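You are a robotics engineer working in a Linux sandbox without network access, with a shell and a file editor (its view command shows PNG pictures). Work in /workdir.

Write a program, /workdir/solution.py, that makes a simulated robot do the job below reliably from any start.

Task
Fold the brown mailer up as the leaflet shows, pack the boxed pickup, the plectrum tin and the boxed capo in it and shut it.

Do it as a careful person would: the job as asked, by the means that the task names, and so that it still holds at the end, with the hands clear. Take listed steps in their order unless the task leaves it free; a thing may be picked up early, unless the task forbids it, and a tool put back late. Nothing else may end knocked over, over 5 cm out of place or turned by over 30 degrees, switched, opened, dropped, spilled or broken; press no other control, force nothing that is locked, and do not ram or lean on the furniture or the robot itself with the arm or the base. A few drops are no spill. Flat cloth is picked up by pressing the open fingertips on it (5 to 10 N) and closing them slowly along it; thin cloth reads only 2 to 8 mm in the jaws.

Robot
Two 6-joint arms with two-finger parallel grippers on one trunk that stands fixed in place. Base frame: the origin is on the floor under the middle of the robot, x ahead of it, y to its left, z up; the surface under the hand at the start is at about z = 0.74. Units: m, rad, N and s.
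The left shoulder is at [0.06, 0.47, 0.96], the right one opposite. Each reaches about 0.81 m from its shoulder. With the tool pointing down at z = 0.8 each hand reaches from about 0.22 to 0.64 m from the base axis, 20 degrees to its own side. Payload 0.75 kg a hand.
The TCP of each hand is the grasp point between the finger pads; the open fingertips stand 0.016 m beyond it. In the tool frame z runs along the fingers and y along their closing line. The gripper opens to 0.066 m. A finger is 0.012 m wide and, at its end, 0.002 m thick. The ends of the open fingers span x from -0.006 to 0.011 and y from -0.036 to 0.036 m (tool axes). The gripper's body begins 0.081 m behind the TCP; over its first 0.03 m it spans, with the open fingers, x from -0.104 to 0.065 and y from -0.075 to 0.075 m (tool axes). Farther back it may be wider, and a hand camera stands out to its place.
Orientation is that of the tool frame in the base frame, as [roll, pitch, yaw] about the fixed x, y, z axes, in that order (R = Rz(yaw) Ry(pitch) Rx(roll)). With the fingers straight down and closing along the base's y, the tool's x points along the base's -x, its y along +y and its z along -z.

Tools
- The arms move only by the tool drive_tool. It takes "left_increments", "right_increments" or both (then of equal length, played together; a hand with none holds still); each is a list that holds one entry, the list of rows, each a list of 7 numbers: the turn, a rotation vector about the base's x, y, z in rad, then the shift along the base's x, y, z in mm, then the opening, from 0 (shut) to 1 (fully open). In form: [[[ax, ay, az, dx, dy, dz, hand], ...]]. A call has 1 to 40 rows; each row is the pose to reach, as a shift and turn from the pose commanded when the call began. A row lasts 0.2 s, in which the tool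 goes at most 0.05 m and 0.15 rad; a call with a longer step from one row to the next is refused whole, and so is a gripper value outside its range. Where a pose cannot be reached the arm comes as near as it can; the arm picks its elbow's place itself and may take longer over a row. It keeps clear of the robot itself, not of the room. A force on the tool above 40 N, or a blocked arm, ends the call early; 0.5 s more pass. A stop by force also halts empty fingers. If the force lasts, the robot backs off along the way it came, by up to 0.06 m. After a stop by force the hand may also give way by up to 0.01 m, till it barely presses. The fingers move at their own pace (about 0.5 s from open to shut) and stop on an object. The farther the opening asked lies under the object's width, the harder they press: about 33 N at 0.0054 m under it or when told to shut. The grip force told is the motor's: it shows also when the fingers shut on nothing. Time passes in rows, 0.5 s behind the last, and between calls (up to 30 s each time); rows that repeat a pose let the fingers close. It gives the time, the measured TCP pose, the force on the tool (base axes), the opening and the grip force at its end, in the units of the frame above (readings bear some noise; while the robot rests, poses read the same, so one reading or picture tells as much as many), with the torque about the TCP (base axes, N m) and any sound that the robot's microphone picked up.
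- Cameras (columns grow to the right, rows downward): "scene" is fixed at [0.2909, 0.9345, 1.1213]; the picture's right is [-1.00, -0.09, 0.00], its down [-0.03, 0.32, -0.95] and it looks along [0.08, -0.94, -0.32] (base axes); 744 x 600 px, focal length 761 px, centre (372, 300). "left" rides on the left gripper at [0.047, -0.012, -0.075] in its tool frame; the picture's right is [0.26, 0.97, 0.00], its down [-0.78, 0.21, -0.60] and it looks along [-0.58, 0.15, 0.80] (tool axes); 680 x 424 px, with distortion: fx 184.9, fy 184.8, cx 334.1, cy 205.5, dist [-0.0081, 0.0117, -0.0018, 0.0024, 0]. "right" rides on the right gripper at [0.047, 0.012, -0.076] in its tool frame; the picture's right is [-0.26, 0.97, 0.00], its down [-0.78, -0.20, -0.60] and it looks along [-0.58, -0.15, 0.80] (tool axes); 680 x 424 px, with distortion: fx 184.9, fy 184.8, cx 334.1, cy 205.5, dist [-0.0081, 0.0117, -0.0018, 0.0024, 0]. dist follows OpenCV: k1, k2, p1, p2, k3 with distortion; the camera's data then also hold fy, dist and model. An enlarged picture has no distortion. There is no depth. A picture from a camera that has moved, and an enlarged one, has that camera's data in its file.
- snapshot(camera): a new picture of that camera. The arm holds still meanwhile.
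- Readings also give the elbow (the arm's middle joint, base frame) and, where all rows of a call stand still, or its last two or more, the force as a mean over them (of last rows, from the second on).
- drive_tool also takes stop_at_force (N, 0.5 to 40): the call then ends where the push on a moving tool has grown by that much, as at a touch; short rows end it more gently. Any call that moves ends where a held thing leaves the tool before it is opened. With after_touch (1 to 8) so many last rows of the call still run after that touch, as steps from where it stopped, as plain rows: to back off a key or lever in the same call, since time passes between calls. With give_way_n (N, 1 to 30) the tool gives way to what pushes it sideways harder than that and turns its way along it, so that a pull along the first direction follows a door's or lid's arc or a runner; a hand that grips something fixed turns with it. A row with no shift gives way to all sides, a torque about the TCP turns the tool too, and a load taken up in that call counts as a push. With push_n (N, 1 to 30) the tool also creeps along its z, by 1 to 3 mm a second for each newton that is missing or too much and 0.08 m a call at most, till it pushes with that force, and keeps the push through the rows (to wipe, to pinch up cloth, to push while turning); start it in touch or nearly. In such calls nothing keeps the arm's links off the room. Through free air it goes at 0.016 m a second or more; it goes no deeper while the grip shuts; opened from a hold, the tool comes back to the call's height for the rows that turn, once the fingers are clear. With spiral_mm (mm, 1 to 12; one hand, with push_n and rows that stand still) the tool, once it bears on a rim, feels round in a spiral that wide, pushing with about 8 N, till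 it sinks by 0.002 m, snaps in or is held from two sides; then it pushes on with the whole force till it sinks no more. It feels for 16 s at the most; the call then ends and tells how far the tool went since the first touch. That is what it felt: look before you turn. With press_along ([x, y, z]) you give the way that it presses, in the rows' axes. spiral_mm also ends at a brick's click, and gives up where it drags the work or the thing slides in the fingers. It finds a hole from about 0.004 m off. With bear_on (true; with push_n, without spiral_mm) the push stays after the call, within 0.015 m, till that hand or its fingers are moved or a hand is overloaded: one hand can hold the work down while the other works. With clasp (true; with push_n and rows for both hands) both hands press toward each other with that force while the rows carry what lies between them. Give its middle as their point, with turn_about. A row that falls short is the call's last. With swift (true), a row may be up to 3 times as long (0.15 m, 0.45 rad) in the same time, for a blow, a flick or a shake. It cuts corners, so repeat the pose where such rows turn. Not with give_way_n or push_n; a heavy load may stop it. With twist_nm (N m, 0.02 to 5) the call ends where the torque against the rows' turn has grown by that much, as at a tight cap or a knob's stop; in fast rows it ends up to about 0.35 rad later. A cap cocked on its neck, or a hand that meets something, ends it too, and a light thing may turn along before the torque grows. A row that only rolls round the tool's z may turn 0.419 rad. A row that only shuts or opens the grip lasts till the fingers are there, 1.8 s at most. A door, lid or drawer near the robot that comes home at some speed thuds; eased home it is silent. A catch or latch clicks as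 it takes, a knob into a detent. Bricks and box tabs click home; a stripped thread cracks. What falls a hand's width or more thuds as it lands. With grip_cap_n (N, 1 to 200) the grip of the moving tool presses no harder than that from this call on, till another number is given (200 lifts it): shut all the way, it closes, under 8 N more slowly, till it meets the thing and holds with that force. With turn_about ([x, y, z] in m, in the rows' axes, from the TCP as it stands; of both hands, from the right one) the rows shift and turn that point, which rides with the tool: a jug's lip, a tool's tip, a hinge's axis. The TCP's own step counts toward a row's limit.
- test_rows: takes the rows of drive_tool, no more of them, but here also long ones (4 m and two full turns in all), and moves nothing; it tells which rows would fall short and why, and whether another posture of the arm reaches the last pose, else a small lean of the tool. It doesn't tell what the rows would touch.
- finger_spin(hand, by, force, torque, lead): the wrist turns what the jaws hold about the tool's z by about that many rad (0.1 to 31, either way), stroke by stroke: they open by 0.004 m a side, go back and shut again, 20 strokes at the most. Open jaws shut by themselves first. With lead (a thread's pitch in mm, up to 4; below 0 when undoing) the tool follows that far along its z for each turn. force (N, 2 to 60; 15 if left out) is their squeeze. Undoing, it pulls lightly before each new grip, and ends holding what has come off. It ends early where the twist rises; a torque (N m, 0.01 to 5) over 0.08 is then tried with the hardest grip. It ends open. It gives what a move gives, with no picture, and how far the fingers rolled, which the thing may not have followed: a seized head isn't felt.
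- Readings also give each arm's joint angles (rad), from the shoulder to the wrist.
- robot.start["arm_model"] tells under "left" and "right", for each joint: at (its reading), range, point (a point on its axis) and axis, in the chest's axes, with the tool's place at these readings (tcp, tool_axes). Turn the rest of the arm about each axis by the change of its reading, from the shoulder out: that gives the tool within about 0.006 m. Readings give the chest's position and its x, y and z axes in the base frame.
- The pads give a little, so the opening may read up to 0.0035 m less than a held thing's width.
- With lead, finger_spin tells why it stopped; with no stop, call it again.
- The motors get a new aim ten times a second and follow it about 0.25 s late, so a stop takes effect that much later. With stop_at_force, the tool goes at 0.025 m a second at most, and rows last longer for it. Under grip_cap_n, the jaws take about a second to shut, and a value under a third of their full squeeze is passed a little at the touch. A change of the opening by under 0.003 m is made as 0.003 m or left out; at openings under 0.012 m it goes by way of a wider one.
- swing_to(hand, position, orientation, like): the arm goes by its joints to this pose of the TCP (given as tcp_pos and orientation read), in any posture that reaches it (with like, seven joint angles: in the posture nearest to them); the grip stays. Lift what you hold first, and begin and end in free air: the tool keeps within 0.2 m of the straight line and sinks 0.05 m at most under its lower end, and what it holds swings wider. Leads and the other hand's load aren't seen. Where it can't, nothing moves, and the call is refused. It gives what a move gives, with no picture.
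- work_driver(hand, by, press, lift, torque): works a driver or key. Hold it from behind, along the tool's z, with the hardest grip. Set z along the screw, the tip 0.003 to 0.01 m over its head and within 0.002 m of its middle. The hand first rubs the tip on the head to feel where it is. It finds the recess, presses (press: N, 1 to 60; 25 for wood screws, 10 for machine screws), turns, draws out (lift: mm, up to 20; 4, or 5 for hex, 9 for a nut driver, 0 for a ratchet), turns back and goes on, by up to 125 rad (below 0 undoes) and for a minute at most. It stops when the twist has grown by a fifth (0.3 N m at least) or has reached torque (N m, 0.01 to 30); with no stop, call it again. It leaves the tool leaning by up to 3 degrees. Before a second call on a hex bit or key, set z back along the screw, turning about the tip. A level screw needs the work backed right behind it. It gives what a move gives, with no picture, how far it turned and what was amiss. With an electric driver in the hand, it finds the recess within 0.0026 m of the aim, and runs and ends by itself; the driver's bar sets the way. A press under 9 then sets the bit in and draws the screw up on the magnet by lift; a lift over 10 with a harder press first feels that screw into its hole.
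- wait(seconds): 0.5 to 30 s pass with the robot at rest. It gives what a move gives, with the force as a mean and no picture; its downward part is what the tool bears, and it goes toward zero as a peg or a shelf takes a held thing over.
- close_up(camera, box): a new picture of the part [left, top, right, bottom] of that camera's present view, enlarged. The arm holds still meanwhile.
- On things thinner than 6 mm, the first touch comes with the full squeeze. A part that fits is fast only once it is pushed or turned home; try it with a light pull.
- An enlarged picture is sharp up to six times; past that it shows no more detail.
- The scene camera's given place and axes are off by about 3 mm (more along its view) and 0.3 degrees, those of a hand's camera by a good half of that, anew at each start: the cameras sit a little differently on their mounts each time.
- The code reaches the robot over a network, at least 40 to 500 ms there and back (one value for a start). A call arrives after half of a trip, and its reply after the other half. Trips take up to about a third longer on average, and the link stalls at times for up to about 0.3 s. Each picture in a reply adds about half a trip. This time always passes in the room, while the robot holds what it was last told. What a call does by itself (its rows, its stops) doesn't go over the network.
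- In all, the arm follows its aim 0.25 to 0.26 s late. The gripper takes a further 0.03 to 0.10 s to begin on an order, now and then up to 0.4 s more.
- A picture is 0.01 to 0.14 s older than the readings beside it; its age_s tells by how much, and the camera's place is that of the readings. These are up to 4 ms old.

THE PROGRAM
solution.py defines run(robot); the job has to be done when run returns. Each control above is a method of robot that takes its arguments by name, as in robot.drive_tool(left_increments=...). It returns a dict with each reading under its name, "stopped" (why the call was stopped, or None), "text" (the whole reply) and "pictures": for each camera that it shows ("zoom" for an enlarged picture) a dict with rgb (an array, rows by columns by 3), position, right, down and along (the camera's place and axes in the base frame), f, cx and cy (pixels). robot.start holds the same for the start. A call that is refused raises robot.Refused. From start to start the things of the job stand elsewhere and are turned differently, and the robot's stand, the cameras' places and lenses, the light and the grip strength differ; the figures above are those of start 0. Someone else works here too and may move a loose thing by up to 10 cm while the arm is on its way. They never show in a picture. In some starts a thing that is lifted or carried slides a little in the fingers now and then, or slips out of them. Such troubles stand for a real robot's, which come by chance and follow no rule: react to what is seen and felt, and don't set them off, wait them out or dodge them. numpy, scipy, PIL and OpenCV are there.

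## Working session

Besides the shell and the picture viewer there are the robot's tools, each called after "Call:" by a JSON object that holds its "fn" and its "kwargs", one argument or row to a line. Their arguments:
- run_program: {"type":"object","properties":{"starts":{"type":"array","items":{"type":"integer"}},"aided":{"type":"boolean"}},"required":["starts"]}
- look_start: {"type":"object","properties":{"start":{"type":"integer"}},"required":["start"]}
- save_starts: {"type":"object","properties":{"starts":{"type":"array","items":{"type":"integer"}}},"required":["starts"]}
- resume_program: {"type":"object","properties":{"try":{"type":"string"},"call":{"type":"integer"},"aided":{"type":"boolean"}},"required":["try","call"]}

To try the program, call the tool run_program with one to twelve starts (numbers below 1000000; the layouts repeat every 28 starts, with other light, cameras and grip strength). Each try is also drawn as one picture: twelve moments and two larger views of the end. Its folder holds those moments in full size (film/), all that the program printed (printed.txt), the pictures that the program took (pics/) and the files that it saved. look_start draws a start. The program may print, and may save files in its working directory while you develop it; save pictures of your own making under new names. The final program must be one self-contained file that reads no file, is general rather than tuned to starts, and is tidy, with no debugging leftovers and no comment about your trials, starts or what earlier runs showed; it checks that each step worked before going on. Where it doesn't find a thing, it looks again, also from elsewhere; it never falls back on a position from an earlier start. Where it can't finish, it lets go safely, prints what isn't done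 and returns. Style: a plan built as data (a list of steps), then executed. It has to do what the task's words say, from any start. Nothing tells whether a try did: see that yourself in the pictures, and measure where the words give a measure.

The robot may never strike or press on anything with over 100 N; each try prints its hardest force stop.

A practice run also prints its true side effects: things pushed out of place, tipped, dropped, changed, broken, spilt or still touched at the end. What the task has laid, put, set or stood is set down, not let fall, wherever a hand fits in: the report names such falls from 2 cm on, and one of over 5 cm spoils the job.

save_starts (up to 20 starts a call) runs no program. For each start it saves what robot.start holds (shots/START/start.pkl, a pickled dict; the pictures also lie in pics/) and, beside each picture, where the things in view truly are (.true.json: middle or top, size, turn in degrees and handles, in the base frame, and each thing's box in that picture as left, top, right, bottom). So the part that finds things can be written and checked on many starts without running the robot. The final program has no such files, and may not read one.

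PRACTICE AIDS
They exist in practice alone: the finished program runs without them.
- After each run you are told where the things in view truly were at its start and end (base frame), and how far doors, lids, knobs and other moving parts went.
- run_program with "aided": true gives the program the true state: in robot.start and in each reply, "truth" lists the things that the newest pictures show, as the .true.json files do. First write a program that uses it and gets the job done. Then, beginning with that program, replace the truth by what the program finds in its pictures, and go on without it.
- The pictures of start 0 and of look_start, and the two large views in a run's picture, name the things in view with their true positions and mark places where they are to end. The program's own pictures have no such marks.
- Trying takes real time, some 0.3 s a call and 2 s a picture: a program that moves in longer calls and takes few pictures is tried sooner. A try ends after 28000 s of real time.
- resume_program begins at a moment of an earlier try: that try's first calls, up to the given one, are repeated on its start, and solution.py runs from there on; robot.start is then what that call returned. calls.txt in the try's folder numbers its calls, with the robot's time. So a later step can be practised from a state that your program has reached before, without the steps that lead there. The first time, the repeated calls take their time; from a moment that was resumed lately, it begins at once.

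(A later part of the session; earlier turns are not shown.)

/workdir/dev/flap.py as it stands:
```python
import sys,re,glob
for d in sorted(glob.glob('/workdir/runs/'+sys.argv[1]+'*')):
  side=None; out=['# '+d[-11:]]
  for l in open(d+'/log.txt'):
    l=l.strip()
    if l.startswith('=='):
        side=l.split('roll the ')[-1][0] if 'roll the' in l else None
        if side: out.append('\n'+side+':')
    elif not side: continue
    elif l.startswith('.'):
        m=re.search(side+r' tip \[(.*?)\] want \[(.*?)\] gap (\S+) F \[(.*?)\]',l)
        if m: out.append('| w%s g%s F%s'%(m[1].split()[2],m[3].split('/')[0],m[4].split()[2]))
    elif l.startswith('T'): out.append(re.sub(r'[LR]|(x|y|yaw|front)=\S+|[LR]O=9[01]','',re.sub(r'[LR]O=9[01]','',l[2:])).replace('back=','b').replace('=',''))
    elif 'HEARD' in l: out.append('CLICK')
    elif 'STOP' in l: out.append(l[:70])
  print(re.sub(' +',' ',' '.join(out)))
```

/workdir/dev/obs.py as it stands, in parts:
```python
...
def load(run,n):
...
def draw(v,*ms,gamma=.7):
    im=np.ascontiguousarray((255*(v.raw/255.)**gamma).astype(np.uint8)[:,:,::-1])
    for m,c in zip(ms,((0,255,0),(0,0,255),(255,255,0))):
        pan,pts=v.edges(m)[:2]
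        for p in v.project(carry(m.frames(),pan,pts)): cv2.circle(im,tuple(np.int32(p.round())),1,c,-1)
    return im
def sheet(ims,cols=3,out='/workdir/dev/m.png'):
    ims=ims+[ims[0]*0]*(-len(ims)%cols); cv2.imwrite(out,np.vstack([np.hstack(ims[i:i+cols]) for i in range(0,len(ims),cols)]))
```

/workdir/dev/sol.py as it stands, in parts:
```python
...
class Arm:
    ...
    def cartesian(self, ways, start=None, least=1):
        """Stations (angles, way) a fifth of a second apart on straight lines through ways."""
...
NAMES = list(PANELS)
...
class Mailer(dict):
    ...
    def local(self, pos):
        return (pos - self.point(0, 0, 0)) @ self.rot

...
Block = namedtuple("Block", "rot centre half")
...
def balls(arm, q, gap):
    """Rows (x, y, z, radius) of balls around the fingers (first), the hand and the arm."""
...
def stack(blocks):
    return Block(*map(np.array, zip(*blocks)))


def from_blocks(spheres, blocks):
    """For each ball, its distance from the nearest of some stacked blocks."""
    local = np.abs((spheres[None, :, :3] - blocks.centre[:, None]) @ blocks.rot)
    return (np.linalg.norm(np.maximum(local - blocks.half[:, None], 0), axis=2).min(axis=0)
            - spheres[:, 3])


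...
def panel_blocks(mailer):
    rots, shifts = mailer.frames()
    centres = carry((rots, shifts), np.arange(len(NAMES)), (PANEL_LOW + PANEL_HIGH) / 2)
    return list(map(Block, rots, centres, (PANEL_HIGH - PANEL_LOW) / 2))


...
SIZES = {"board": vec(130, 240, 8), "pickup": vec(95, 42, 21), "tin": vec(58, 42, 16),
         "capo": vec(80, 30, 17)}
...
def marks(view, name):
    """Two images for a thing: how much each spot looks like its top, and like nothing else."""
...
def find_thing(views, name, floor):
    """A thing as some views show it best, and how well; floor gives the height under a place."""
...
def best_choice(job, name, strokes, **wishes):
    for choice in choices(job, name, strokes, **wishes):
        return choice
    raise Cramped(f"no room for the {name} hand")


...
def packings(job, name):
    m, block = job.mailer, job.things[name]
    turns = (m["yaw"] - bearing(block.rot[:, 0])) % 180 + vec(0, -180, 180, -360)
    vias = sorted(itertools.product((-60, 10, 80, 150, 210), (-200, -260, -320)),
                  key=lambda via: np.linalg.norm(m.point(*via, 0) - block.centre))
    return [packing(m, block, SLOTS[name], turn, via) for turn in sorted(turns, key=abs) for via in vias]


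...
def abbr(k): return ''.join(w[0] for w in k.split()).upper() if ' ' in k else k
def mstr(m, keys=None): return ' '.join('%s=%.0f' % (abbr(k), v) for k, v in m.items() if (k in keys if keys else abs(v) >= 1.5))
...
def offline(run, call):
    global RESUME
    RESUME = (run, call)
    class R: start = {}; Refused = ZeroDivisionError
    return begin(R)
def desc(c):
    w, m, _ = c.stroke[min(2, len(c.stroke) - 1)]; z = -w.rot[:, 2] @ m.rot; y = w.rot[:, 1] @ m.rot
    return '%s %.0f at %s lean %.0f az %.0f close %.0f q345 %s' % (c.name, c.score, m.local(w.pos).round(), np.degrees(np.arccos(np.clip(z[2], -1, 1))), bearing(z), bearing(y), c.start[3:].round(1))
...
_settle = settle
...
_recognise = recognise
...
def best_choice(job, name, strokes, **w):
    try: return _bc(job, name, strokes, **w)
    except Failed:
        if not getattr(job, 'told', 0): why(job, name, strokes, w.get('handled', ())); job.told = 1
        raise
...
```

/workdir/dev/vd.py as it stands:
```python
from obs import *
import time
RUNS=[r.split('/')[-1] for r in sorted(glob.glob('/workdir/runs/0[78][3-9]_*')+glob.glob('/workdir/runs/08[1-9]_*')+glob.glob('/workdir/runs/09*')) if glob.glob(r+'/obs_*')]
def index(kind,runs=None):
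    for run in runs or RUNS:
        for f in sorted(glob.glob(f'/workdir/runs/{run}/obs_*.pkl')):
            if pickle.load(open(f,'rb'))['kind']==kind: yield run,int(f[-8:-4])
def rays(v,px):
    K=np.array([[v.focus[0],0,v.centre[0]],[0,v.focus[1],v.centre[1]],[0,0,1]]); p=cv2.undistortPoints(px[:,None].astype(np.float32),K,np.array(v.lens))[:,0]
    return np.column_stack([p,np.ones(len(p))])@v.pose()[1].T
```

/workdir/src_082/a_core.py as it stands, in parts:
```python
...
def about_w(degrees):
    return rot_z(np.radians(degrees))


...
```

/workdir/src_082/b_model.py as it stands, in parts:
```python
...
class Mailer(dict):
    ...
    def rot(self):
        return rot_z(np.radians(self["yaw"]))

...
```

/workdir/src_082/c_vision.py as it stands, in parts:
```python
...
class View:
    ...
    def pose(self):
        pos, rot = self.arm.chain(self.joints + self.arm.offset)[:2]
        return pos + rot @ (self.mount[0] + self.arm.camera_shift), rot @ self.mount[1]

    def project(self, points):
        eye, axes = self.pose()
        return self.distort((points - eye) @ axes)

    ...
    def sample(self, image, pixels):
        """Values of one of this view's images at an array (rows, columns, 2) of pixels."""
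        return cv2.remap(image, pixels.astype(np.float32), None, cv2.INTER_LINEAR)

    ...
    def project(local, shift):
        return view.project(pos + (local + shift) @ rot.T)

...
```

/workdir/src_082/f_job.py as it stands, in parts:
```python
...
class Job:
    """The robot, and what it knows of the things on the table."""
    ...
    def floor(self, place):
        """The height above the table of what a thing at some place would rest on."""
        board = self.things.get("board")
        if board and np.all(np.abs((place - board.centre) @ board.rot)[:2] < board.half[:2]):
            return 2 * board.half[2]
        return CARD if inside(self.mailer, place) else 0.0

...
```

View /workdir/runs/082_start70/film.png

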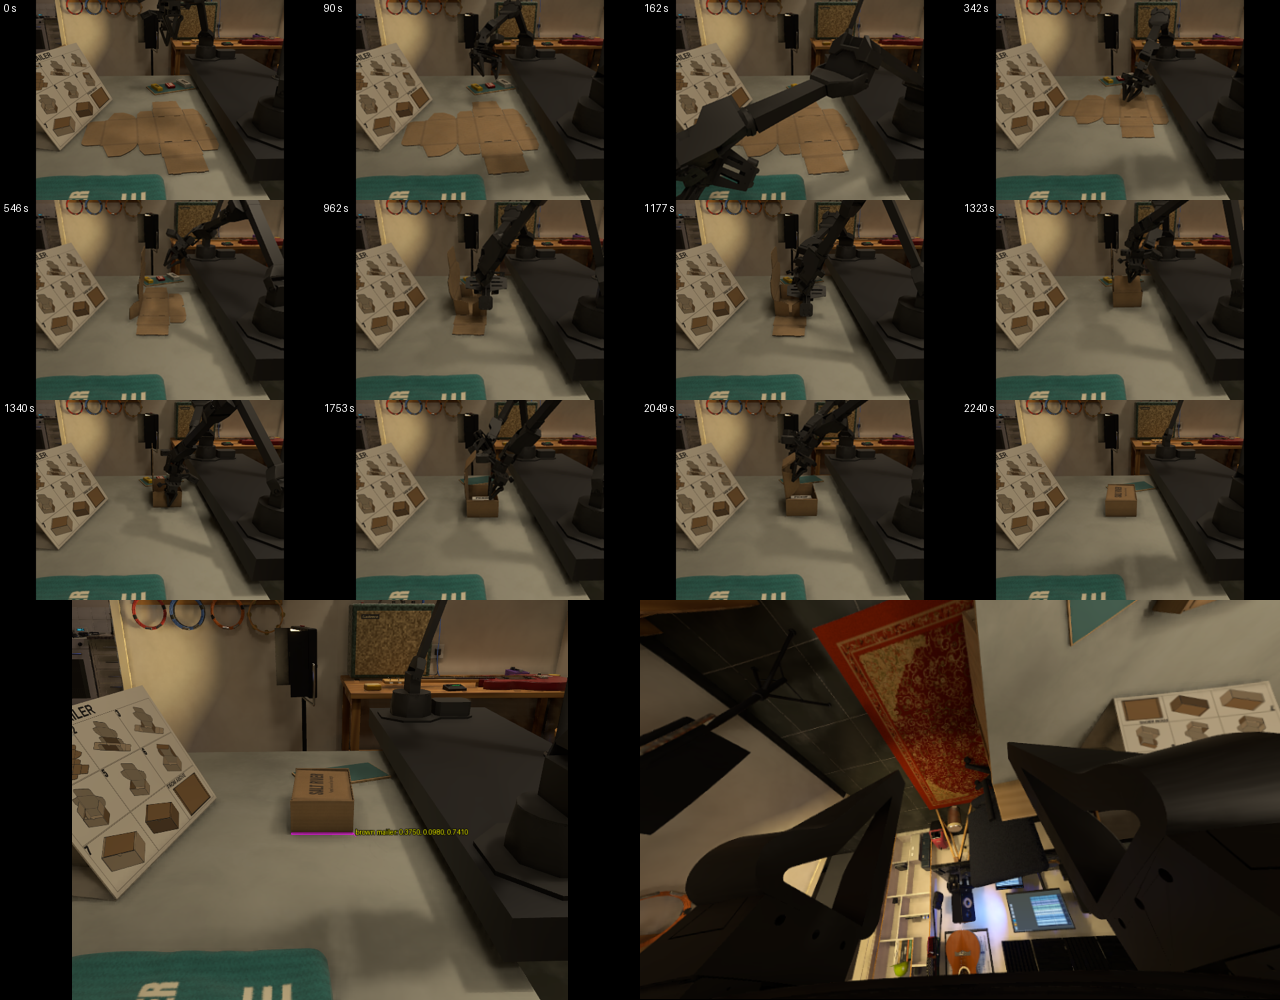

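```bash
cd /workdir; sed -n '392,422p' runs/082_start68/calls.txt | cut -c1-150; ls runs/082_start68/pics | sed -n '/^\(39[5-9]\|4[0-2][0-9]\)/p' | grep png | tr '\n' ' '; grep -v -E '^     \. |^        T' runs/082_start68/log.txt | awk '/before lift the left side flap x1/{p=1} p' | head -12 | cut -c1-160
```

```text
392 1372.9 s drive_tool
393 1373.1 s snapshot
394 1379.2 s drive_tool
395 1379.5 s snapshot
396 1385.9 s drive_tool
397 1386.2 s snapshot
398 1391.8 s drive_tool
399 1396.8 s drive_tool
400 1397.0 s snapshot
401 1404.2 s drive_tool
402 1404.5 s snapshot
403 1408.3 s drive_tool
404 1415.2 s drive_tool
405 1416.4 s drive_tool
406 1416.7 s snapshot
407 1422.2 s drive_tool
408 1431.2 s drive_tool
409 1432.8 s drive_tool
410 1434.0 s drive_tool
411 1434.3 s snapshot
412 1442.1 s drive_tool
413 1445.5 s drive_tool
414 1447.5 s drive_tool
415 1447.7 s snapshot
416 1456.0 s drive_tool
417 1456.3 s snapshot
418 1460.9 s drive_tool
419 1465.1 s drive_tool
420 1465.5 s snapshot
421 1468.2 s drive_tool
422 1468.5 s snapshot
395_left.png 397_left.png 401_right.png 406_left.png 409_left.png 411_left.png 415_left.png 423_left.png 425_left.png 427_left.png == CP 344 before lift the left side flap x1 t=1220
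    344 right 11 at [-25. -95.  42.] lean 25 az -180 close 90 q345 [-0.5  1.1  1.3]
  look 357 v3 a0.81 x=341 y=6 yaw=-0 moved [-4 -4  0]
    357 left 15 at [ -5. 226.  18.] lean 44 az 95 close 85 q345 [-1.5  0.7  1.1]
  look 373 v3 a0.69 back=90 LO=22 x=345 y=6 yaw=0 moved [4 0 1]
== CP 373 before roll the left side wall over x1 t=1311
    373 left 10 at [ -5. 226.  18.] lean 44 az 95 close 85 q345 [-1.5  0.7  1.1]
  HEARD 384 click, click
  look 398 v3 a0.78 LO=90 LI=90 RFE=90 RBE=90 x=346 y=6 yaw=0 moved [ 1 -1  0]
== CP 398 before pack the pickup x1 t=1392
  goods 403 v2 board [ 490 -271] 110 e4 pickup [ 563 -245] 114 e4 tin [ 486 -272] 103 e4 capo [ 413 -301] 114 e1
    403 right 4 at [ 214. -248.   14.] lean 16 az 114 close -156 q345 [-0.3  1.3 -1.4]
```

```bash
cd /workdir/dev; cat > t_e.py <<'P'
from obs import *
ims=[]
d=load('082_start68',406); ims.append(draw(d['V'][0],d['prior'])); print(406,mstr(d['true'],['x','y','yaw','lid','back']),d['fresh']&{'x','lid'})
d=load('082_start68',411); ims.append(draw(d['V'][0],d['prior'])); print(411,mstr(d['true'],['x','y','yaw','lid','back']),d['fresh']&{'x','lid'})
d=load('082_start68',428); ims+= [draw(v,d['prior']) for v in d['V'][:2]]
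sheet([cv2.resize(i,None,fx=.9,fy=.9) for i in ims],2)
P
python3 t_e.py
```

```text
406 x=348 y=5 yaw=0 back=89 lid=2 {'lid', 'x'}
411 x=284 y=46 yaw=-36 back=91 lid=8 {'lid', 'x'}
```

View /workdir/dev/m.png

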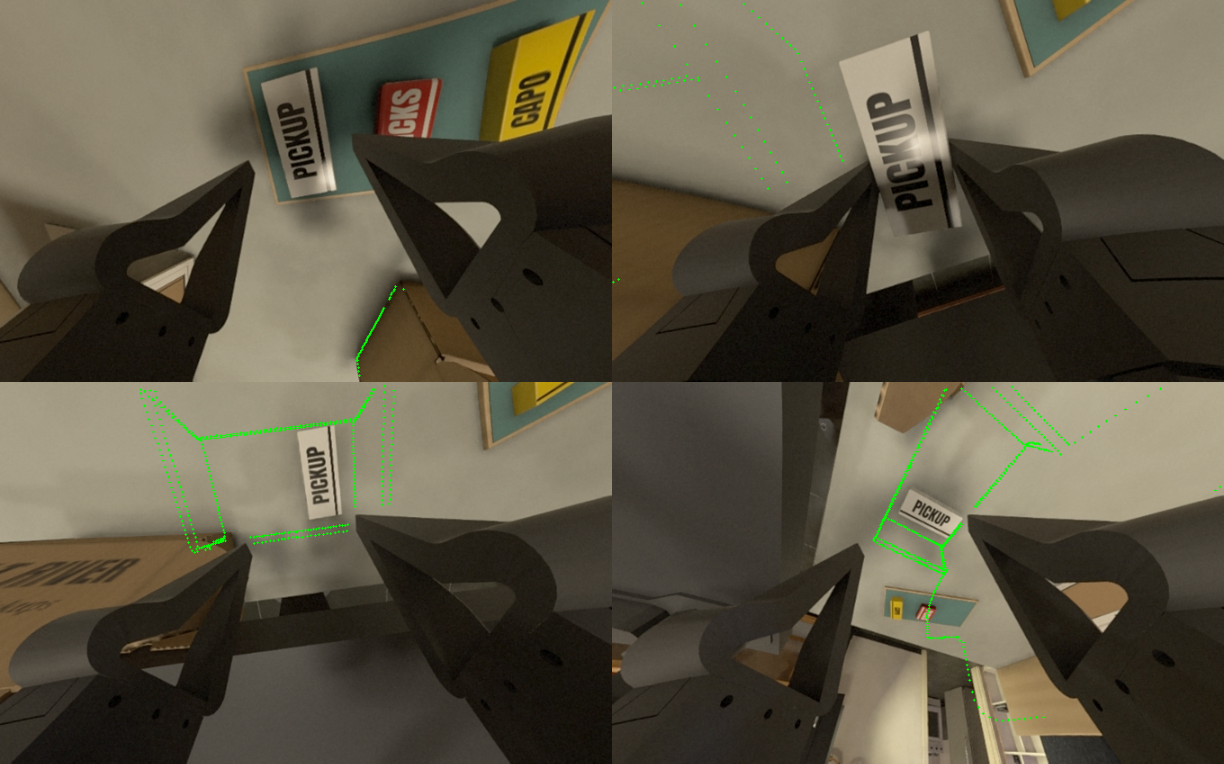

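```bash
cd /workdir/dev; cat > t_e2.py <<'P'
from obs import *
import sol
job=offline('082_start68',398); sol.DRY=True; d=load('082_start68',406); job.things={k:Block(*v) for k,v in d['things'].items()}; m=job.mailer
c=best_choice(job,'right',packings(job,'pickup'),handled=['pickup','board']); print(desc(c)); arm=job.arms['right']
st=arm.cartesian([k.way for k in c.stroke[1:]],(c.start,c.stroke[0].way)); B=panel_blocks(m); last=None
for i,(q,w) in enumerate(st):
    sp=balls(arm,q,w.gap); a=min((from_blocks(sp,stack([b])).min(),abbr(NAMES[j]),int(from_blocks(sp,stack([b])).argmin())) for j,b in enumerate(B))
    if i%5==0 or a[0]<5 and i%2==0: print(i,m.local(w.pos).round(),q.round(2).tolist(),'%.0f %s #%d'%a)
    if i>75: break
P
python3 t_e2.py; grep -n -E '^     \. ' ../runs/082_start68/log.txt | tail -1
```

```text
right 4 at [ 214. -248.   14.] lean 16 az 114 close -156 q345 [-0.3  1.3 -1.4]
0 [ 214. -248.   61.] [0.53, 0.89, 1.0, -0.29, 1.3, -1.4] 65 RW #24
5 [ 214. -248.   21.] [0.53, 0.95, 1.02, -0.3, 1.22, -1.37] 65 RW #24
10 [ 214. -248.   14.] [0.53, 0.97, 1.02, -0.3, 1.21, -1.37] 65 RW #24
15 [ 214. -248.   28.] [0.53, 0.94, 1.02, -0.3, 1.24, -1.38] 65 RW #24
20 [ 211. -296.   42.] [0.46, 0.82, 1.21, -0.31, 1.15, -1.43] 68 RW #24
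25 [ 210. -320.   42.] [0.42, 0.77, 1.32, -0.33, 1.07, -1.65] 67 RW #24
30 [ 210. -320.   42.] [0.42, 0.74, 1.38, -0.35, 1.0, -1.98] 70 RW #24
35 [ 210. -320.   42.] [0.42, 0.7, 1.45, -0.39, 0.91, -2.3] 93 RW #24
40 [ 166. -288.   42.] [0.53, 0.63, 1.61, -0.43, 0.85, -2.25] 69 RW #24
45 [ 111. -247.   42.] [0.67, 0.57, 1.72, -0.46, 0.84, -2.12] 6 RW #18
46 [ 100. -239.   42.] [0.7, 0.56, 1.74, -0.46, 0.84, -2.1] -8 RW #18
48 [  79. -223.   42.] [0.77, 0.54, 1.77, -0.47, 0.85, -2.05] -18 RW #18
50 [  57. -207.   42.] [0.83, 0.53, 1.79, -0.47, 0.86, -2.0] 6 RW #18
52 [  35. -190.   42.] [0.89, 0.53, 1.8, -0.46, 0.87, -1.95] -1 RW #22
55 [   2. -166.   42.] [0.99, 0.52, 1.8, -0.46, 0.9, -1.89] 18 RW #22
60 [ -20. -150.   83.] [1.06, 0.44, 1.78, -0.42, 1.01, -1.9] 41 RW #22
65 [-13. -97.  96.] [1.1, 0.56, 1.52, -0.38, 1.16, -1.93] 22 RT #9
70 [ -4. -31.  96.] [1.14, 0.77, 1.13, -0.36, 1.34, -1.96] 26 tuck #22
75 [ -4. -40.  54.] [1.13, 0.8, 1.22, -0.37, 1.22, -1.92] 26 lid #22
84:     . 388 l tip [-4 94 85] want [-5 93 88] gap 0.0/0 F [ 1 -2 -6]
```

```bash
cd /workdir; for s in 70 71 73 74 76; do echo "--$s"; grep -E 'OFF|inhand|STOP|tuck=[0-9]+ x' runs/082_start$s/log.txt | grep -v 'look.*LW=' | cut -c1-150; done; for s in 70 73; do grep -E 'goods' runs/082_start$s/log.txt | head -5 | cut -c1-150; done
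```

```text
--70
    inhand 434 pickup 0.84 [-2.1  0.3  0.6] [-0.   1.1 -0.5] gap 41.6 true [-1.2  1.8 -0.8]
    inhand 471 tin 0.89 [-0.7 -0.3 -0.6] [ 0.   3.7 -0.3] gap 41.1 true [0.5 1.1 0.8]
    inhand 499 capo 0.71 [-0.2  0.2 -2.8] [0.  3.5 0.1] gap 29.1 true [-0.4 -1.2 -2.8]
  look 543 v3 a0.74 lid=-2 tuck=44 x=369 y=107 yaw=-1 moved [2 9 0]
  look 573 v3 a0.69 lid=-2 tuck=64 x=373 y=100 yaw=1 moved [2 0 0]
  look 639 v3 a0.79 lid=88 tuck=90 x=372 y=97 yaw=-2 moved [-9 -3 -2]
--71
    inhand 417 pickup 0.90 [ 0.6  0.8 -1.8] [ 0.  -3.8  1.3] gap 41.6 true [ 1.8  2.3 -2.5]
    inhand 460 tin 0.86 [-3.3  1.4 -3.4] [-0.   4.1 -0.2] gap 41.2 true [-1.4  2.1 -3.2]
    inhand 488 capo 0.65 [-1.4  0.4 -2.5] [0.  6.2 0. ] gap 29.2 true [ 0.9  1.6 -1.6]
    inhand 523 capo 0.61 [-5.4 -0.3  1. ] [-0.  11.9 -1. ] gap 29.2 true [-2.1  0.9 -1.6]
  look 544 v5 a0.56 x=340 y=15 yaw=6 moved [-1  1  0] OFF tuck 18/0 RW 8/1
  look 557 v3 a0.60 x=372 y=104 yaw=-1 moved [ 2  4 -1] OFF lid -5/2 tuck 16/0
  look 574 v3 a0.73 lid=-2 tuck=42 x=373 y=108 yaw=1 moved [0 4 2]
  look 603 v3 a0.72 lid=-2 tuck=61 x=368 y=99 yaw=0 moved [1 3 0]
  look 669 v3 a0.82 lid=90 tuck=87 x=369 y=100 yaw=-5 moved [-5  2 -2]
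--73
  look 137 v3 a0.70 back=75 LBE=25 x=316 y=81 yaw=1 moved [-4 -2 -1] OFF back 75/78
    inhand 443 pickup 0.91 [ 0.4 -0.5  1.1] [ 0.  -0.6  0.4] gap 41.5 true [1.3 1.  0.5]
    inhand 470 tin 0.86 [-2.  -1.2 -0.5] [ 0.   3.5 -1.3] gap 41.1 true [-1.6  0.6 -0.1]
    inhand 497 capo 0.60 [-0.1 -0.1  0.9] [ 0.   9.6 -0.8] gap 29.2 true [ 0.4  1.6 -0.5]
    inhand 522 capo 0.67 [-2.6  1.5  1.7] [-0.   9.2 -0.6] gap 29.2 true [-1.6  2.9 -0.1]
  look 567 v3 a0.65 lid=-3 tuck=45 x=368 y=106 yaw=-1 moved [-1 10  0]
  look 597 v3 a0.77 lid=-3 tuck=63 x=372 y=99 yaw=-0 moved [-1 -1  0]
  look 669 v3 a0.84 lid=88 tuck=90 x=368 y=97 yaw=1 moved [-8 -2 -3]
--74
    inhand 445 pickup 0.88 [1.4 0.3 3.2] [ 0.   1.7 -0.3] gap 41.5 true [-1.7  3.5  2.3]
    inhand 473 tin 0.91 [-2.4  1.   1.4] [-0.  -0.4  0.2] gap 41.2 true [ 1.2 -2.3  2.3]
    inhand 501 capo 0.71 [ 4.4 -1.1  2.8] [ 0.  -0.7 -0.6] gap 29.1 true [0.4 3.  2.4]
  look 546 v3 a0.66 lid=-3 tuck=43 x=368 y=108 yaw=0 moved [2 1 0]
  look 576 v3 a0.74 lid=-0 tuck=60 x=373 y=101 yaw=1 moved [ 2 -3  1]
  look 643 v3 a0.90 lid=90 tuck=89 x=369 y=99 yaw=-1 moved [-12  -4  -4]
--76
    inhand 476 pickup 0.83 [-0.6  0.5  0.2] [ 0.  -0.4 -0.7] gap 41.6 true [ 2.7 -0.2 -1.4]
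    inhand 515 tin 0.86 [2.1 0.5 1.5] [-0.1 -1.4  0.4] gap 41.1 true [ 4.4 -0.3  2.1]
    inhand 542 capo 0.68 [ 4.8 -0.   2.2] [ 0.  -1.4  0.3] gap 29.3 true [ 6.6 -0.8  2.5]
  look 586 v3 a0.63 lid=-1 tuck=43 x=371 y=104 yaw=1 moved [3 1 0]
  look 616 v3 a0.72 lid=-1 tuck=60 x=370 y=99 yaw=0 moved [3 1 0]
  look 687 v3 a0.87 lid=88 tuck=90 x=367 y=94 yaw=-2 moved [-6  0 -4]
== CP 40 before find the goods x1 t=100
  goods 60 v8 board [ 311 -143] 111 e1 pickup [ 241 -172] 112 e2 capo [ 389 -116] 114 e1
== CP 70 before find the goods x2 t=187
  goods 80 v4 board [ 312 -143] 111 e1 pickup [ 241 -172] 115 e2 capo [ 388 -113] 115 e3 tin [ 316 -142] 106 e1
  goods 89 v2 board [ 360 -271] 110 e3 pickup [ 289 -300] 113 e3 capo [ 437 -244] 116 e2 tin [ 365 -270] 101 e3
== CP 39 before find the goods x1 t=98
  goods 59 v8 board [ 358 -313] 126 e2 tin [ 356 -315] 119 e2 capo [ 291 -358] 130 e5
== CP 74 before find the goods x2 t=227
  goods 79 v2 board [ 358 -313] 126 e2 tin [ 355 -316] 119 e1 capo [ 292 -361] 131 e2 pickup [ 419 -268] 129 e3
  goods 436 v2 board [ 360 -313] 126 e3 tin [ 356 -315] 119 e2 capo [ 293 -361] 131 e3 pickup [ 423 -268] 129 e3
```

```bash
cd /workdir; for s in 68 70 71 73 74 76; do echo "--$s"; awk '/before lay the blank/{p=1} /before fold the back wall/{p=0} p' runs/082_start$s/log.txt | grep look | sed -E 's/.*(x=.*)/\1/' | tr '\n' ';'; echo; grep -E 'HEARD' runs/082_start$s/log.txt | tr '\n' ' '; echo; done; for s in 68 70 71 73 74 76; do python3 dev/flap.py 082_start$s; done 2>&1 | cut -c1-230 | head -30
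```

```text
--68
x=320 y=98 yaw=6 moved [ 5 -2  6];x=319 y=99 yaw=6 moved [ 4 -1  6];
  HEARD 329 click, click   HEARD 384 click, click 
--70
x=321 y=156 yaw=-5 moved [ 6 56 -5];x=316 y=112 yaw=-1 moved [ 1 12 -1];
  HEARD 351 click, click   HEARD 403 click, click 
--71
x=317 y=162 yaw=-15 moved [  2  62 -15];x=314 y=111 yaw=-3 moved [-1 11 -3];x=411 y=93 yaw=-2 moved [ 6 -5  2];x=410 y=90 yaw=-1 moved [-1 -3  1];x=407 y=92 yaw=-2 moved [-3  2 -1];x=407 y=89 yaw=-2 moved [-1 -3  0];x=412 y=91 yaw=-4 moved [ 5  2 -2];x=413 y=94 yaw=-4 moved [ 8 -4  0];x=413 y=93 yaw=-4 moved [ 0 -1  0];x=408 y=98 yaw=-5 moved [ 3  0 -1];x=409 y=104 yaw=-2 moved [1 7 2];x=415 y=105 yaw=-3 moved [6 1 0];x=412 y=104 yaw=-3 moved [-3 -1 -1];x=414 y=102 yaw=-3 moved [ 2 -1  0];x=342 y=8 yaw=-0 moved [-3 -2  0];x=343 y=8 yaw=0 moved [0 0 0];x=342 y=7 yaw=-0 moved [-1 -1  0];x=338 y=12 yaw=3 moved [-4  5  3];x=337 y=12 yaw=3 moved [-1  0  0];x=341 y=14 yaw=5 moved [5 2 2];x=340 y=15 yaw=6 moved [-1  1  0] OFF tuck 18/0 RW 8/1;x=372 y=104 yaw=-1 moved [ 2  4 -1] OFF lid -5/2 tuck 16/0;x=373 y=108 yaw=1 moved [0 4 2];x=367 y=96 yaw=0 moved [-3 -4  0];x=368 y=99 yaw=0 moved [1 3 0];x=368 y=99 yaw=-2 moved [-1  0 -2];x=375 y=98 yaw=-3 moved [ 7 -1 -1];x=369 y=100 yaw=-5 moved [-5  2 -2];
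  HEARD 336 click, click   HEARD 390 click, click 
--73
x=322 y=87 yaw=5 moved [  7 -13   5];x=408 y=96 yaw=-3 moved [ 3 -2  1];x=409 y=95 yaw=-2 moved [ 1 -1  0];x=408 y=93 yaw=-3 moved [-1 -2  0];x=411 y=94 yaw=-4 moved [ 2  1 -2];x=414 y=95 yaw=-3 moved [ 9 -3  1];x=414 y=94 yaw=-4 moved [ 0  0 -1];x=403 y=99 yaw=-4 moved [-2  1  0];x=406 y=104 yaw=-4 moved [3 6 1];x=412 y=106 yaw=-3 moved [7 2 0];x=411 y=104 yaw=-3 moved [-2 -3  0];x=410 y=104 yaw=-3 moved [0 1 0];x=344 y=11 yaw=0 moved [-1  1  0];x=342 y=9 yaw=-0 moved [-2 -2  0];x=342 y=8 yaw=-0 moved [0 0 0];x=341 y=8 yaw=0 moved [-1  0  1];x=343 y=8 yaw=0 moved [1 0 0];x=343 y=7 yaw=1 moved [ 0 -1  0];x=342 y=8 yaw=0 moved [ 0  1 -1];x=369 y=96 yaw=-1 moved [-1 -4 -1];x=368 y=106 yaw=-1 moved [-1 10  0];x=373 y=100 yaw=0 moved [3 0 0];x=372 y=99 yaw=-0 moved [-1 -1  0];x=374 y=99 yaw=2 moved [1 0 2];x=377 y=99 yaw=3 moved [3 0 2];x=368 y=97 yaw=1 moved [-8 -2 -3];
  HEARD 361 click, click   HEARD 416 click, click 
--74
x=324 y=102 yaw=6 moved [9 2 6];x=321 y=101 yaw=4 moved [6 1 4];x=406 y=97 yaw=-3 moved [ 1 -1  1];x=404 y=93 yaw=-3 moved [-2 -4  1];x=404 y=95 yaw=-3 moved [0 2 0];x=403 y=93 yaw=-3 moved [-1 -2  0];x=409 y=93 yaw=-6 moved [ 5  1 -3];x=410 y=96 yaw=-4 moved [ 5 -2  0];x=408 y=98 yaw=-4 moved [-2  2  0];x=407 y=99 yaw=-4 moved [2 1 0];x=407 y=100 yaw=-4 moved [0 1 1];x=408 y=99 yaw=-3 moved [ 1 -1  1];x=409 y=99 yaw=-3 moved [1 0 0];x=409 y=97 yaw=-4 moved [ 0 -1 -1];x=344 y=9 yaw=1 moved [-1 -1  1];x=348 y=6 yaw=0 moved [ 4 -3  0];x=347 y=5 yaw=0 moved [-1 -1  0];x=347 y=6 yaw=0 moved [0 1 0];x=347 y=4 yaw=0 moved [ 0 -2  0];x=347 y=3 yaw=0 moved [ 0 -1  0];x=366 y=107 yaw=0 moved [-4  7  0];x=368 y=108 yaw=0 moved [2 1 0];x=371 y=104 yaw=-0 moved [1 4 0];x=373 y=101 yaw=1 moved [ 2 -3  1];x=376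 y=101 yaw=1 moved [2 0 1];x=381 y=103 yaw=3 moved [6 2 2];x=369 y=99 yaw=-1 moved [-12  -4  -4];
  HEARD 366 click, click   HEARD 417 click, click 
--76
x=370 y=219 yaw=18 moved [6 6 2];x=333 y=110 yaw=7 moved [18 10  7];x=322 y=101 yaw=2 moved [7 1 2];x=405 y=98 yaw=-3 moved [0 0 1];x=402 y=98 yaw=-2 moved [-3  0  1];x=402 y=97 yaw=-2 moved [ 0 -1  0];x=402 y=95 yaw=-2 moved [ 0 -3  0];x=403 y=98 yaw=-3 moved [1 3 0];x=402 y=97 yaw=-3 moved [-1 -1  0];x=407 y=94 yaw=-5 moved [ 5 -3 -2];x=408 y=96 yaw=-4 moved [ 3 -2  0];x=409 y=94 yaw=-4 moved [ 1 -1  0];x=405 y=99 yaw=-4 moved [0 1 0];x=407 y=103 yaw=-4 moved [2 4 1];x=410 y=103 yaw=-3 moved [ 2 -1  0];x=410 y=102 yaw=-3 moved [ 1 -1  0];x=411 y=103 yaw=-3 moved [1 1 0];x=340 y=10 yaw=-0 moved [-5  0  0];x=341 y=10 yaw=-0 moved [1 0 0];x=341 y=9 yaw=-1 moved [ 0 -1  0];x=343 y=10 yaw=-1 moved [2 1 0];x=342 y=11 yaw=-1 moved [-1  0  0];x=343 y=11 yaw=-1 moved [1 0 0];x=368 y=103 yaw=1 moved [-2  3  1];x=371 y=104 yaw=1 moved [3 1 0];x=367 y=98 yaw=1 moved [-3 -2  1];x=370 y=99 yaw=0 moved [3 1 0];x=370 y=95 yaw=2 moved [ 1 -4  1];x=374 y=94 yaw=2 moved [ 4 -1  1];x=367 y=94 yaw=-2 moved [-6  0 -4];
  HEARD 393 click, click   HEARD 449 click, click 
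# 082_start68 
r: | w27 g8.6 F-1 b86 T70 I110 | w26 g8.6 F9 b86 T78 I102 CLICK | w4 g9.5 F23 b88 T80 I100 | w4 g15.4 F1 b88 T80 I99 | w88 g0.0 F-3 b88 T80 I99 
l: | w22 g8.6 F0 T70 I110 | w21 g8.6 F10 T79 I102 CLICK | w3 g9.5 F24 T80 I100 | w4 g15.4 F5 T80 I99 | w85 g0.0 F-6 T80 I99
# 082_start70 
r: | w25 g15.9 F2 I104 T70 b87 | w25 g8.6 F9 I101 T79 b87 CLICK | w3 g9.6 F26 I100 T80 b88 | w4 g15.6 F2 I99 T80 b88 | w86 g0.0 F-4 I99 T80 b88 
l: | w24 g16.4 F3 b88 T71 I103 CLICK | w23 g8.8 F11 b88 T80 I101 | w3 g9.4 F22 T80 I100 | w3 g15.3 F1 T80 I99 | w88 g0.0 F-5 T80 I99
# 082_start71 
r: | w28 g8.6 F1 b85 T70 I110 | w27 g8.6 F8 b85 T78 I102 CLICK | w2 g9.6 F22 b88 T80 I100 | w3 g15.4 F2 b88 T80 I99 | w88 g0.0 F-4 b88 T80 I99 
l: | w26 g20.4 F1 T85 I81 | w26 g8.6 F14 T75 I105 CLICK | w2 g9.4 F18 T80 I100 | w3 g15.6 F0 T80 I99 | w92 g0.0 F-4 T80 I99
# 082_start73 
r: | w27 g8.5 F1 b85 T71 I109 | w26 g8.5 F8 b85 T76 I105 CLICK | w3 g9.5 F24 b88 T80 I100 | w4 g14.6 F3 b88 T80 I99 | w88 g0.0 F-4 b88 T80 I99 
l: | w23 g8.5 F2 T70 I110 | w22 g8.5 F12 T78 I102 CLICK | w3 g9.5 F23 T80 I100 | w4 g15.6 F2 T80 I99 | w88 g0.0 F-5 T81 I99
# 082_start74 
r: | w24 g8.4 F-4 T68 b84 I112 | w24 g8.4 F7 T70 b84 I110 | w2 g9.3 F22 T75 b84 I105 | w3 g14.9 F3 T74 b84 I106 | w30 g8.4 F-1 T73 b84 I107 | w30 g8.4 F5 T71 b84 I109 | w2 g9.0 F18 T76 b84 I104 | w3 g14.9 F4 T75 b84 I104 | w37 g8.
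l: | w23 g8.4 F0 T70 I110 | w23 g8.4 F12 T76 I104 CLICK | w2 g9.6 F24 T81 I100 | w3 g15.2 F5 T80 I99 | w87 g0.0 F-6 T80 I99
# 082_start76 
r: | w24 g8.8 F2 b87 T72 I109 CLICK | w24 g8.8 F10 b87 T80 I100 | w5 g9.5 F28 b88 T82 I98 | w6 g15.4 F2 b88 T82 I97 | w82 g0.0 F-4 b88 T82 I97 
l: | w24 g8.6 F0 T70 I110 | w22 g8.6 F9 T78 I103 CLICK | w4 g9.5 F24 T80 I100 | w5 g15.4 F1 T80 I100 | w90 g0.0 F-4 T80 I100
```

```bash
cd /workdir; python3 dev/flap.py 082_start74 | sed -n 2p | cut -c225-; for s in 68 70 71 73 74 76; do echo "--$s $(awk '/before lift the right side flap/{p=1} /before lift the left/{p=0} p' runs/082_start$s/log.txt | grep -E 'look|  T |right [0-9-]+ at' | sed -E 's/.*look [0-9]+ v. a[0-9.]+ (back=[0-9]+).*/est \1/; s/.*T .*(back=[0-9]+).*/\1/; s/.* right [0-9-]+ at \[ *([-0-9]+).*/@\1/' | cut -c1-12| head -12 | tr '\n' ' ')"; done; python3 - <<'P'
import sys; sys.path.insert(0,'/workdir/dev')
from vd import *
for s in (68,70,71,73,74,76):
    out=[]
    for run,n in index('inspect',['082_start%d'%s]):
        d=pickle.load(open(f'/workdir/runs/{run}/obs_{n:04d}.pkl','rb'))
        if 'back' in d['focus'] and not d['locked'] and d['true']['back']>79: out.append('%d:%.1f/%.1f'%(n,d['result']['back'],d['true']['back']))
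    print(s,*out)
P
```

```text
37 g8.7 F-3 T74 b84 I106 | w37 g8.7 F0 T72 b84 I108 | w6 g9.9 F9 T76 b84 I104 | w3 g14.9 F2 T76 b84 I103 | w90 g0.0 F-3 T75 b84 I104 | w88 g0.0 F1 T75 b84 I104 CLICK | w90 g0.0 F-3 T86 b88 I93 
--68 @-10 est back=82 @79 est back=91 @-10 back=86 back=86 back=88 back=88 back=88   look 344 v 
--70 @-5 est back=83 @77 est back=90 @-10 back=87 back=87 back=88 back=88 back=88   look 366 v 
--71 @-10 est back=79 @87 est back=89 @-10 back=85 back=85 back=88 back=88 back=88   look 351 v 
--73 @-5 est back=83 @79 est back=89 @-10 back=85 back=85 back=88 back=88 back=88   look 376 v 
--74 @-5 est back=81 @82 est back=89 @-5 back=84 back=84 back=84 back=84 back=84 back=84 back=84 
--76 @-10 est back=86 @71 est back=89 @-10 back=87 back=87 back=88 back=88 back=88   look 410 v 
68 128:78.1/79.1 157:93.4/92.9 178:85.6/85.7 204:83.8/84.3 262:84.1/84.8 291:85.5/85.0 307:82.2/82.3 319:90.9/89.3
70 184:93.2/93.1 206:82.9/82.3 229:82.8/82.8 285:83.7/83.0 313:83.3/83.4 328:83.2/82.7 340:89.8/89.7
71 147:90.8/90.9 190:81.9/80.4 211:79.0/79.3 268:79.3/79.6 297:80.1/80.2 326:88.5/87.8
73 168:96.6/96.4 190:87.8/88.2 237:84.9/85.3 295:86.0/85.8 324:88.0/86.7 340:83.0/83.3 351:89.2/89.2
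74 151:95.5/95.5 193:84.1/83.3 219:83.2/83.5 276:83.2/83.9 305:84.8/84.2 321:80.9/80.4 332:89.4/88.8
76 139:79.7/79.3 168:91.7/91.1 211:91.5/92.0 233:86.6/87.1 256:84.5/85.2 327:86.3/85.6 357:87.0/86.2 373:86.1/85.5 384:89.2/88.7
```

```bash
cd /workdir/dev; cat > t_d2.py <<'P'
from obs import *
import sys,sol
rows=[]
for run,n in (('082_start71',488),('082_start71',523),('082_start73',497),('082_start76',542)):
    d=load(run,n); v,ev=d['V']; b=Block(*d['block']); eb=Block(*d['earlier']); seen,s=sol._recognise(v,b,ev,eb)
    top=np.array([[(x,y,1) for x in np.linspace(-1.1,1.1,200)] for y in np.linspace(-1.1,1.1,80)])*b.half
    ims=[]
    for w,k in ((ev,eb),(v,seen)):
        px=w.project(k.centre+top@k.rot.T); ims.append(w.sample(w.light,px)*170)
    rows.append(np.vstack(ims+[cv2.resize(v.light[:330,140:540]*170,(200,165))]))
cv2.imwrite('m.png',np.uint8(np.clip(np.hstack(rows),0,255)))
for run,n,name in (('082_start70',60,'tin'),('082_start73',59,'pickup')):
    d=load(run,n); t=np.array(d['items'][name]['centre'])*1000; job=type('J',(),{'things':{k:Block(*v) for k,v in d['things'].items()},'mailer':d['prior']})
    for i in range(0,8,2):
        b,s=find_thing(d['V'][i:i+2],name,lambda p:Job.floor(job,p)); print(run,name,i,'%.2f'%s,(b.centre-t).round(),[(v.project(t).round().tolist(),round(float(np.linalg.norm(v.pose()[0]-t)))) for v in d['V'][i:i+2]])
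P
python3 t_d2.py
```

```text
082_start70 tin 0 0.48 [ 142. -356.   -8.] [([384.0, 79.0], 352), ([279.0, 42.0], 389)]
082_start70 tin 2 0.04 [349. 411.  -8.] [([1012.0, 5.0], 358), ([-888.0, 719.0], 343)]
082_start70 tin 4 0.49 [  87. -336.   -8.] [([301.0, -461.0], 413), ([419.0, 159.0], 411)]
082_start70 tin 6 0.04 [-25.  44.   0.] [([194.0, 142.0], 443), ([218.0, -855.0], 430)]
082_start73 pickup 0 0.28 [ 19. -31.   0.] [([307.0, 122.0], 337), ([364.0, -6.0], 369)]
082_start73 pickup 2 0.30 [256. 345.  -8.] [([846.0, -1033.0], 413), ([104.0, -889.0], 426)]
082_start73 pickup 4 0.36 [-77. -21.   0.] [([285.0, 166.0], 282), ([261.0, 7.0], 323)]
082_start73 pickup 6 0.23 [36. 61. -8.] [([466.0, 211.0], 564), ([-332.0, -540.0], 605)]
```

View /workdir/dev/m.png

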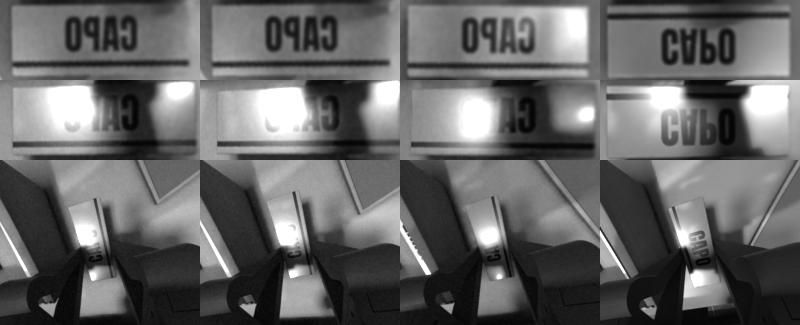

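```bash
cd /workdir/dev; cat > t_g.py <<'P'
from obs import *
import sys,sol
rows=[]
for run,n,name,idx in (('082_start70',60,'tin',(0,1)),('082_start73',59,'pickup',(0,4))):
    d=load(run,n); T=d['items'][name]; t=np.array(T['centre'])*1000; b=Block(about_w(T['yaw']),t,SIZES[name]/2)
    print([round(sol._settle(d['V'][i:i+2],name,b)[1],2) for i in (0,4)])
    for i in idx:
        v=d['V'][i]; x,y=np.int32(v.project(t)); y=max(y,45); w,o=marks(v,name); s=np.s_[y-45:y+45,x-45:x+45]
        rows.append(np.vstack([(255*(v.raw[s][...,::-1]/255.)**.7),np.dstack([w[s]*200]*3),np.dstack([o[s]*250]*3)]))
cv2.imwrite('m.png',cv2.resize(np.uint8(np.clip(np.hstack(rows),0,255)),None,fx=2,fy=2))
P
python3 t_g.py
```

```text
[np.float32(0.92), np.float32(0.0)]
[np.float32(0.89), np.float32(0.86)]
```

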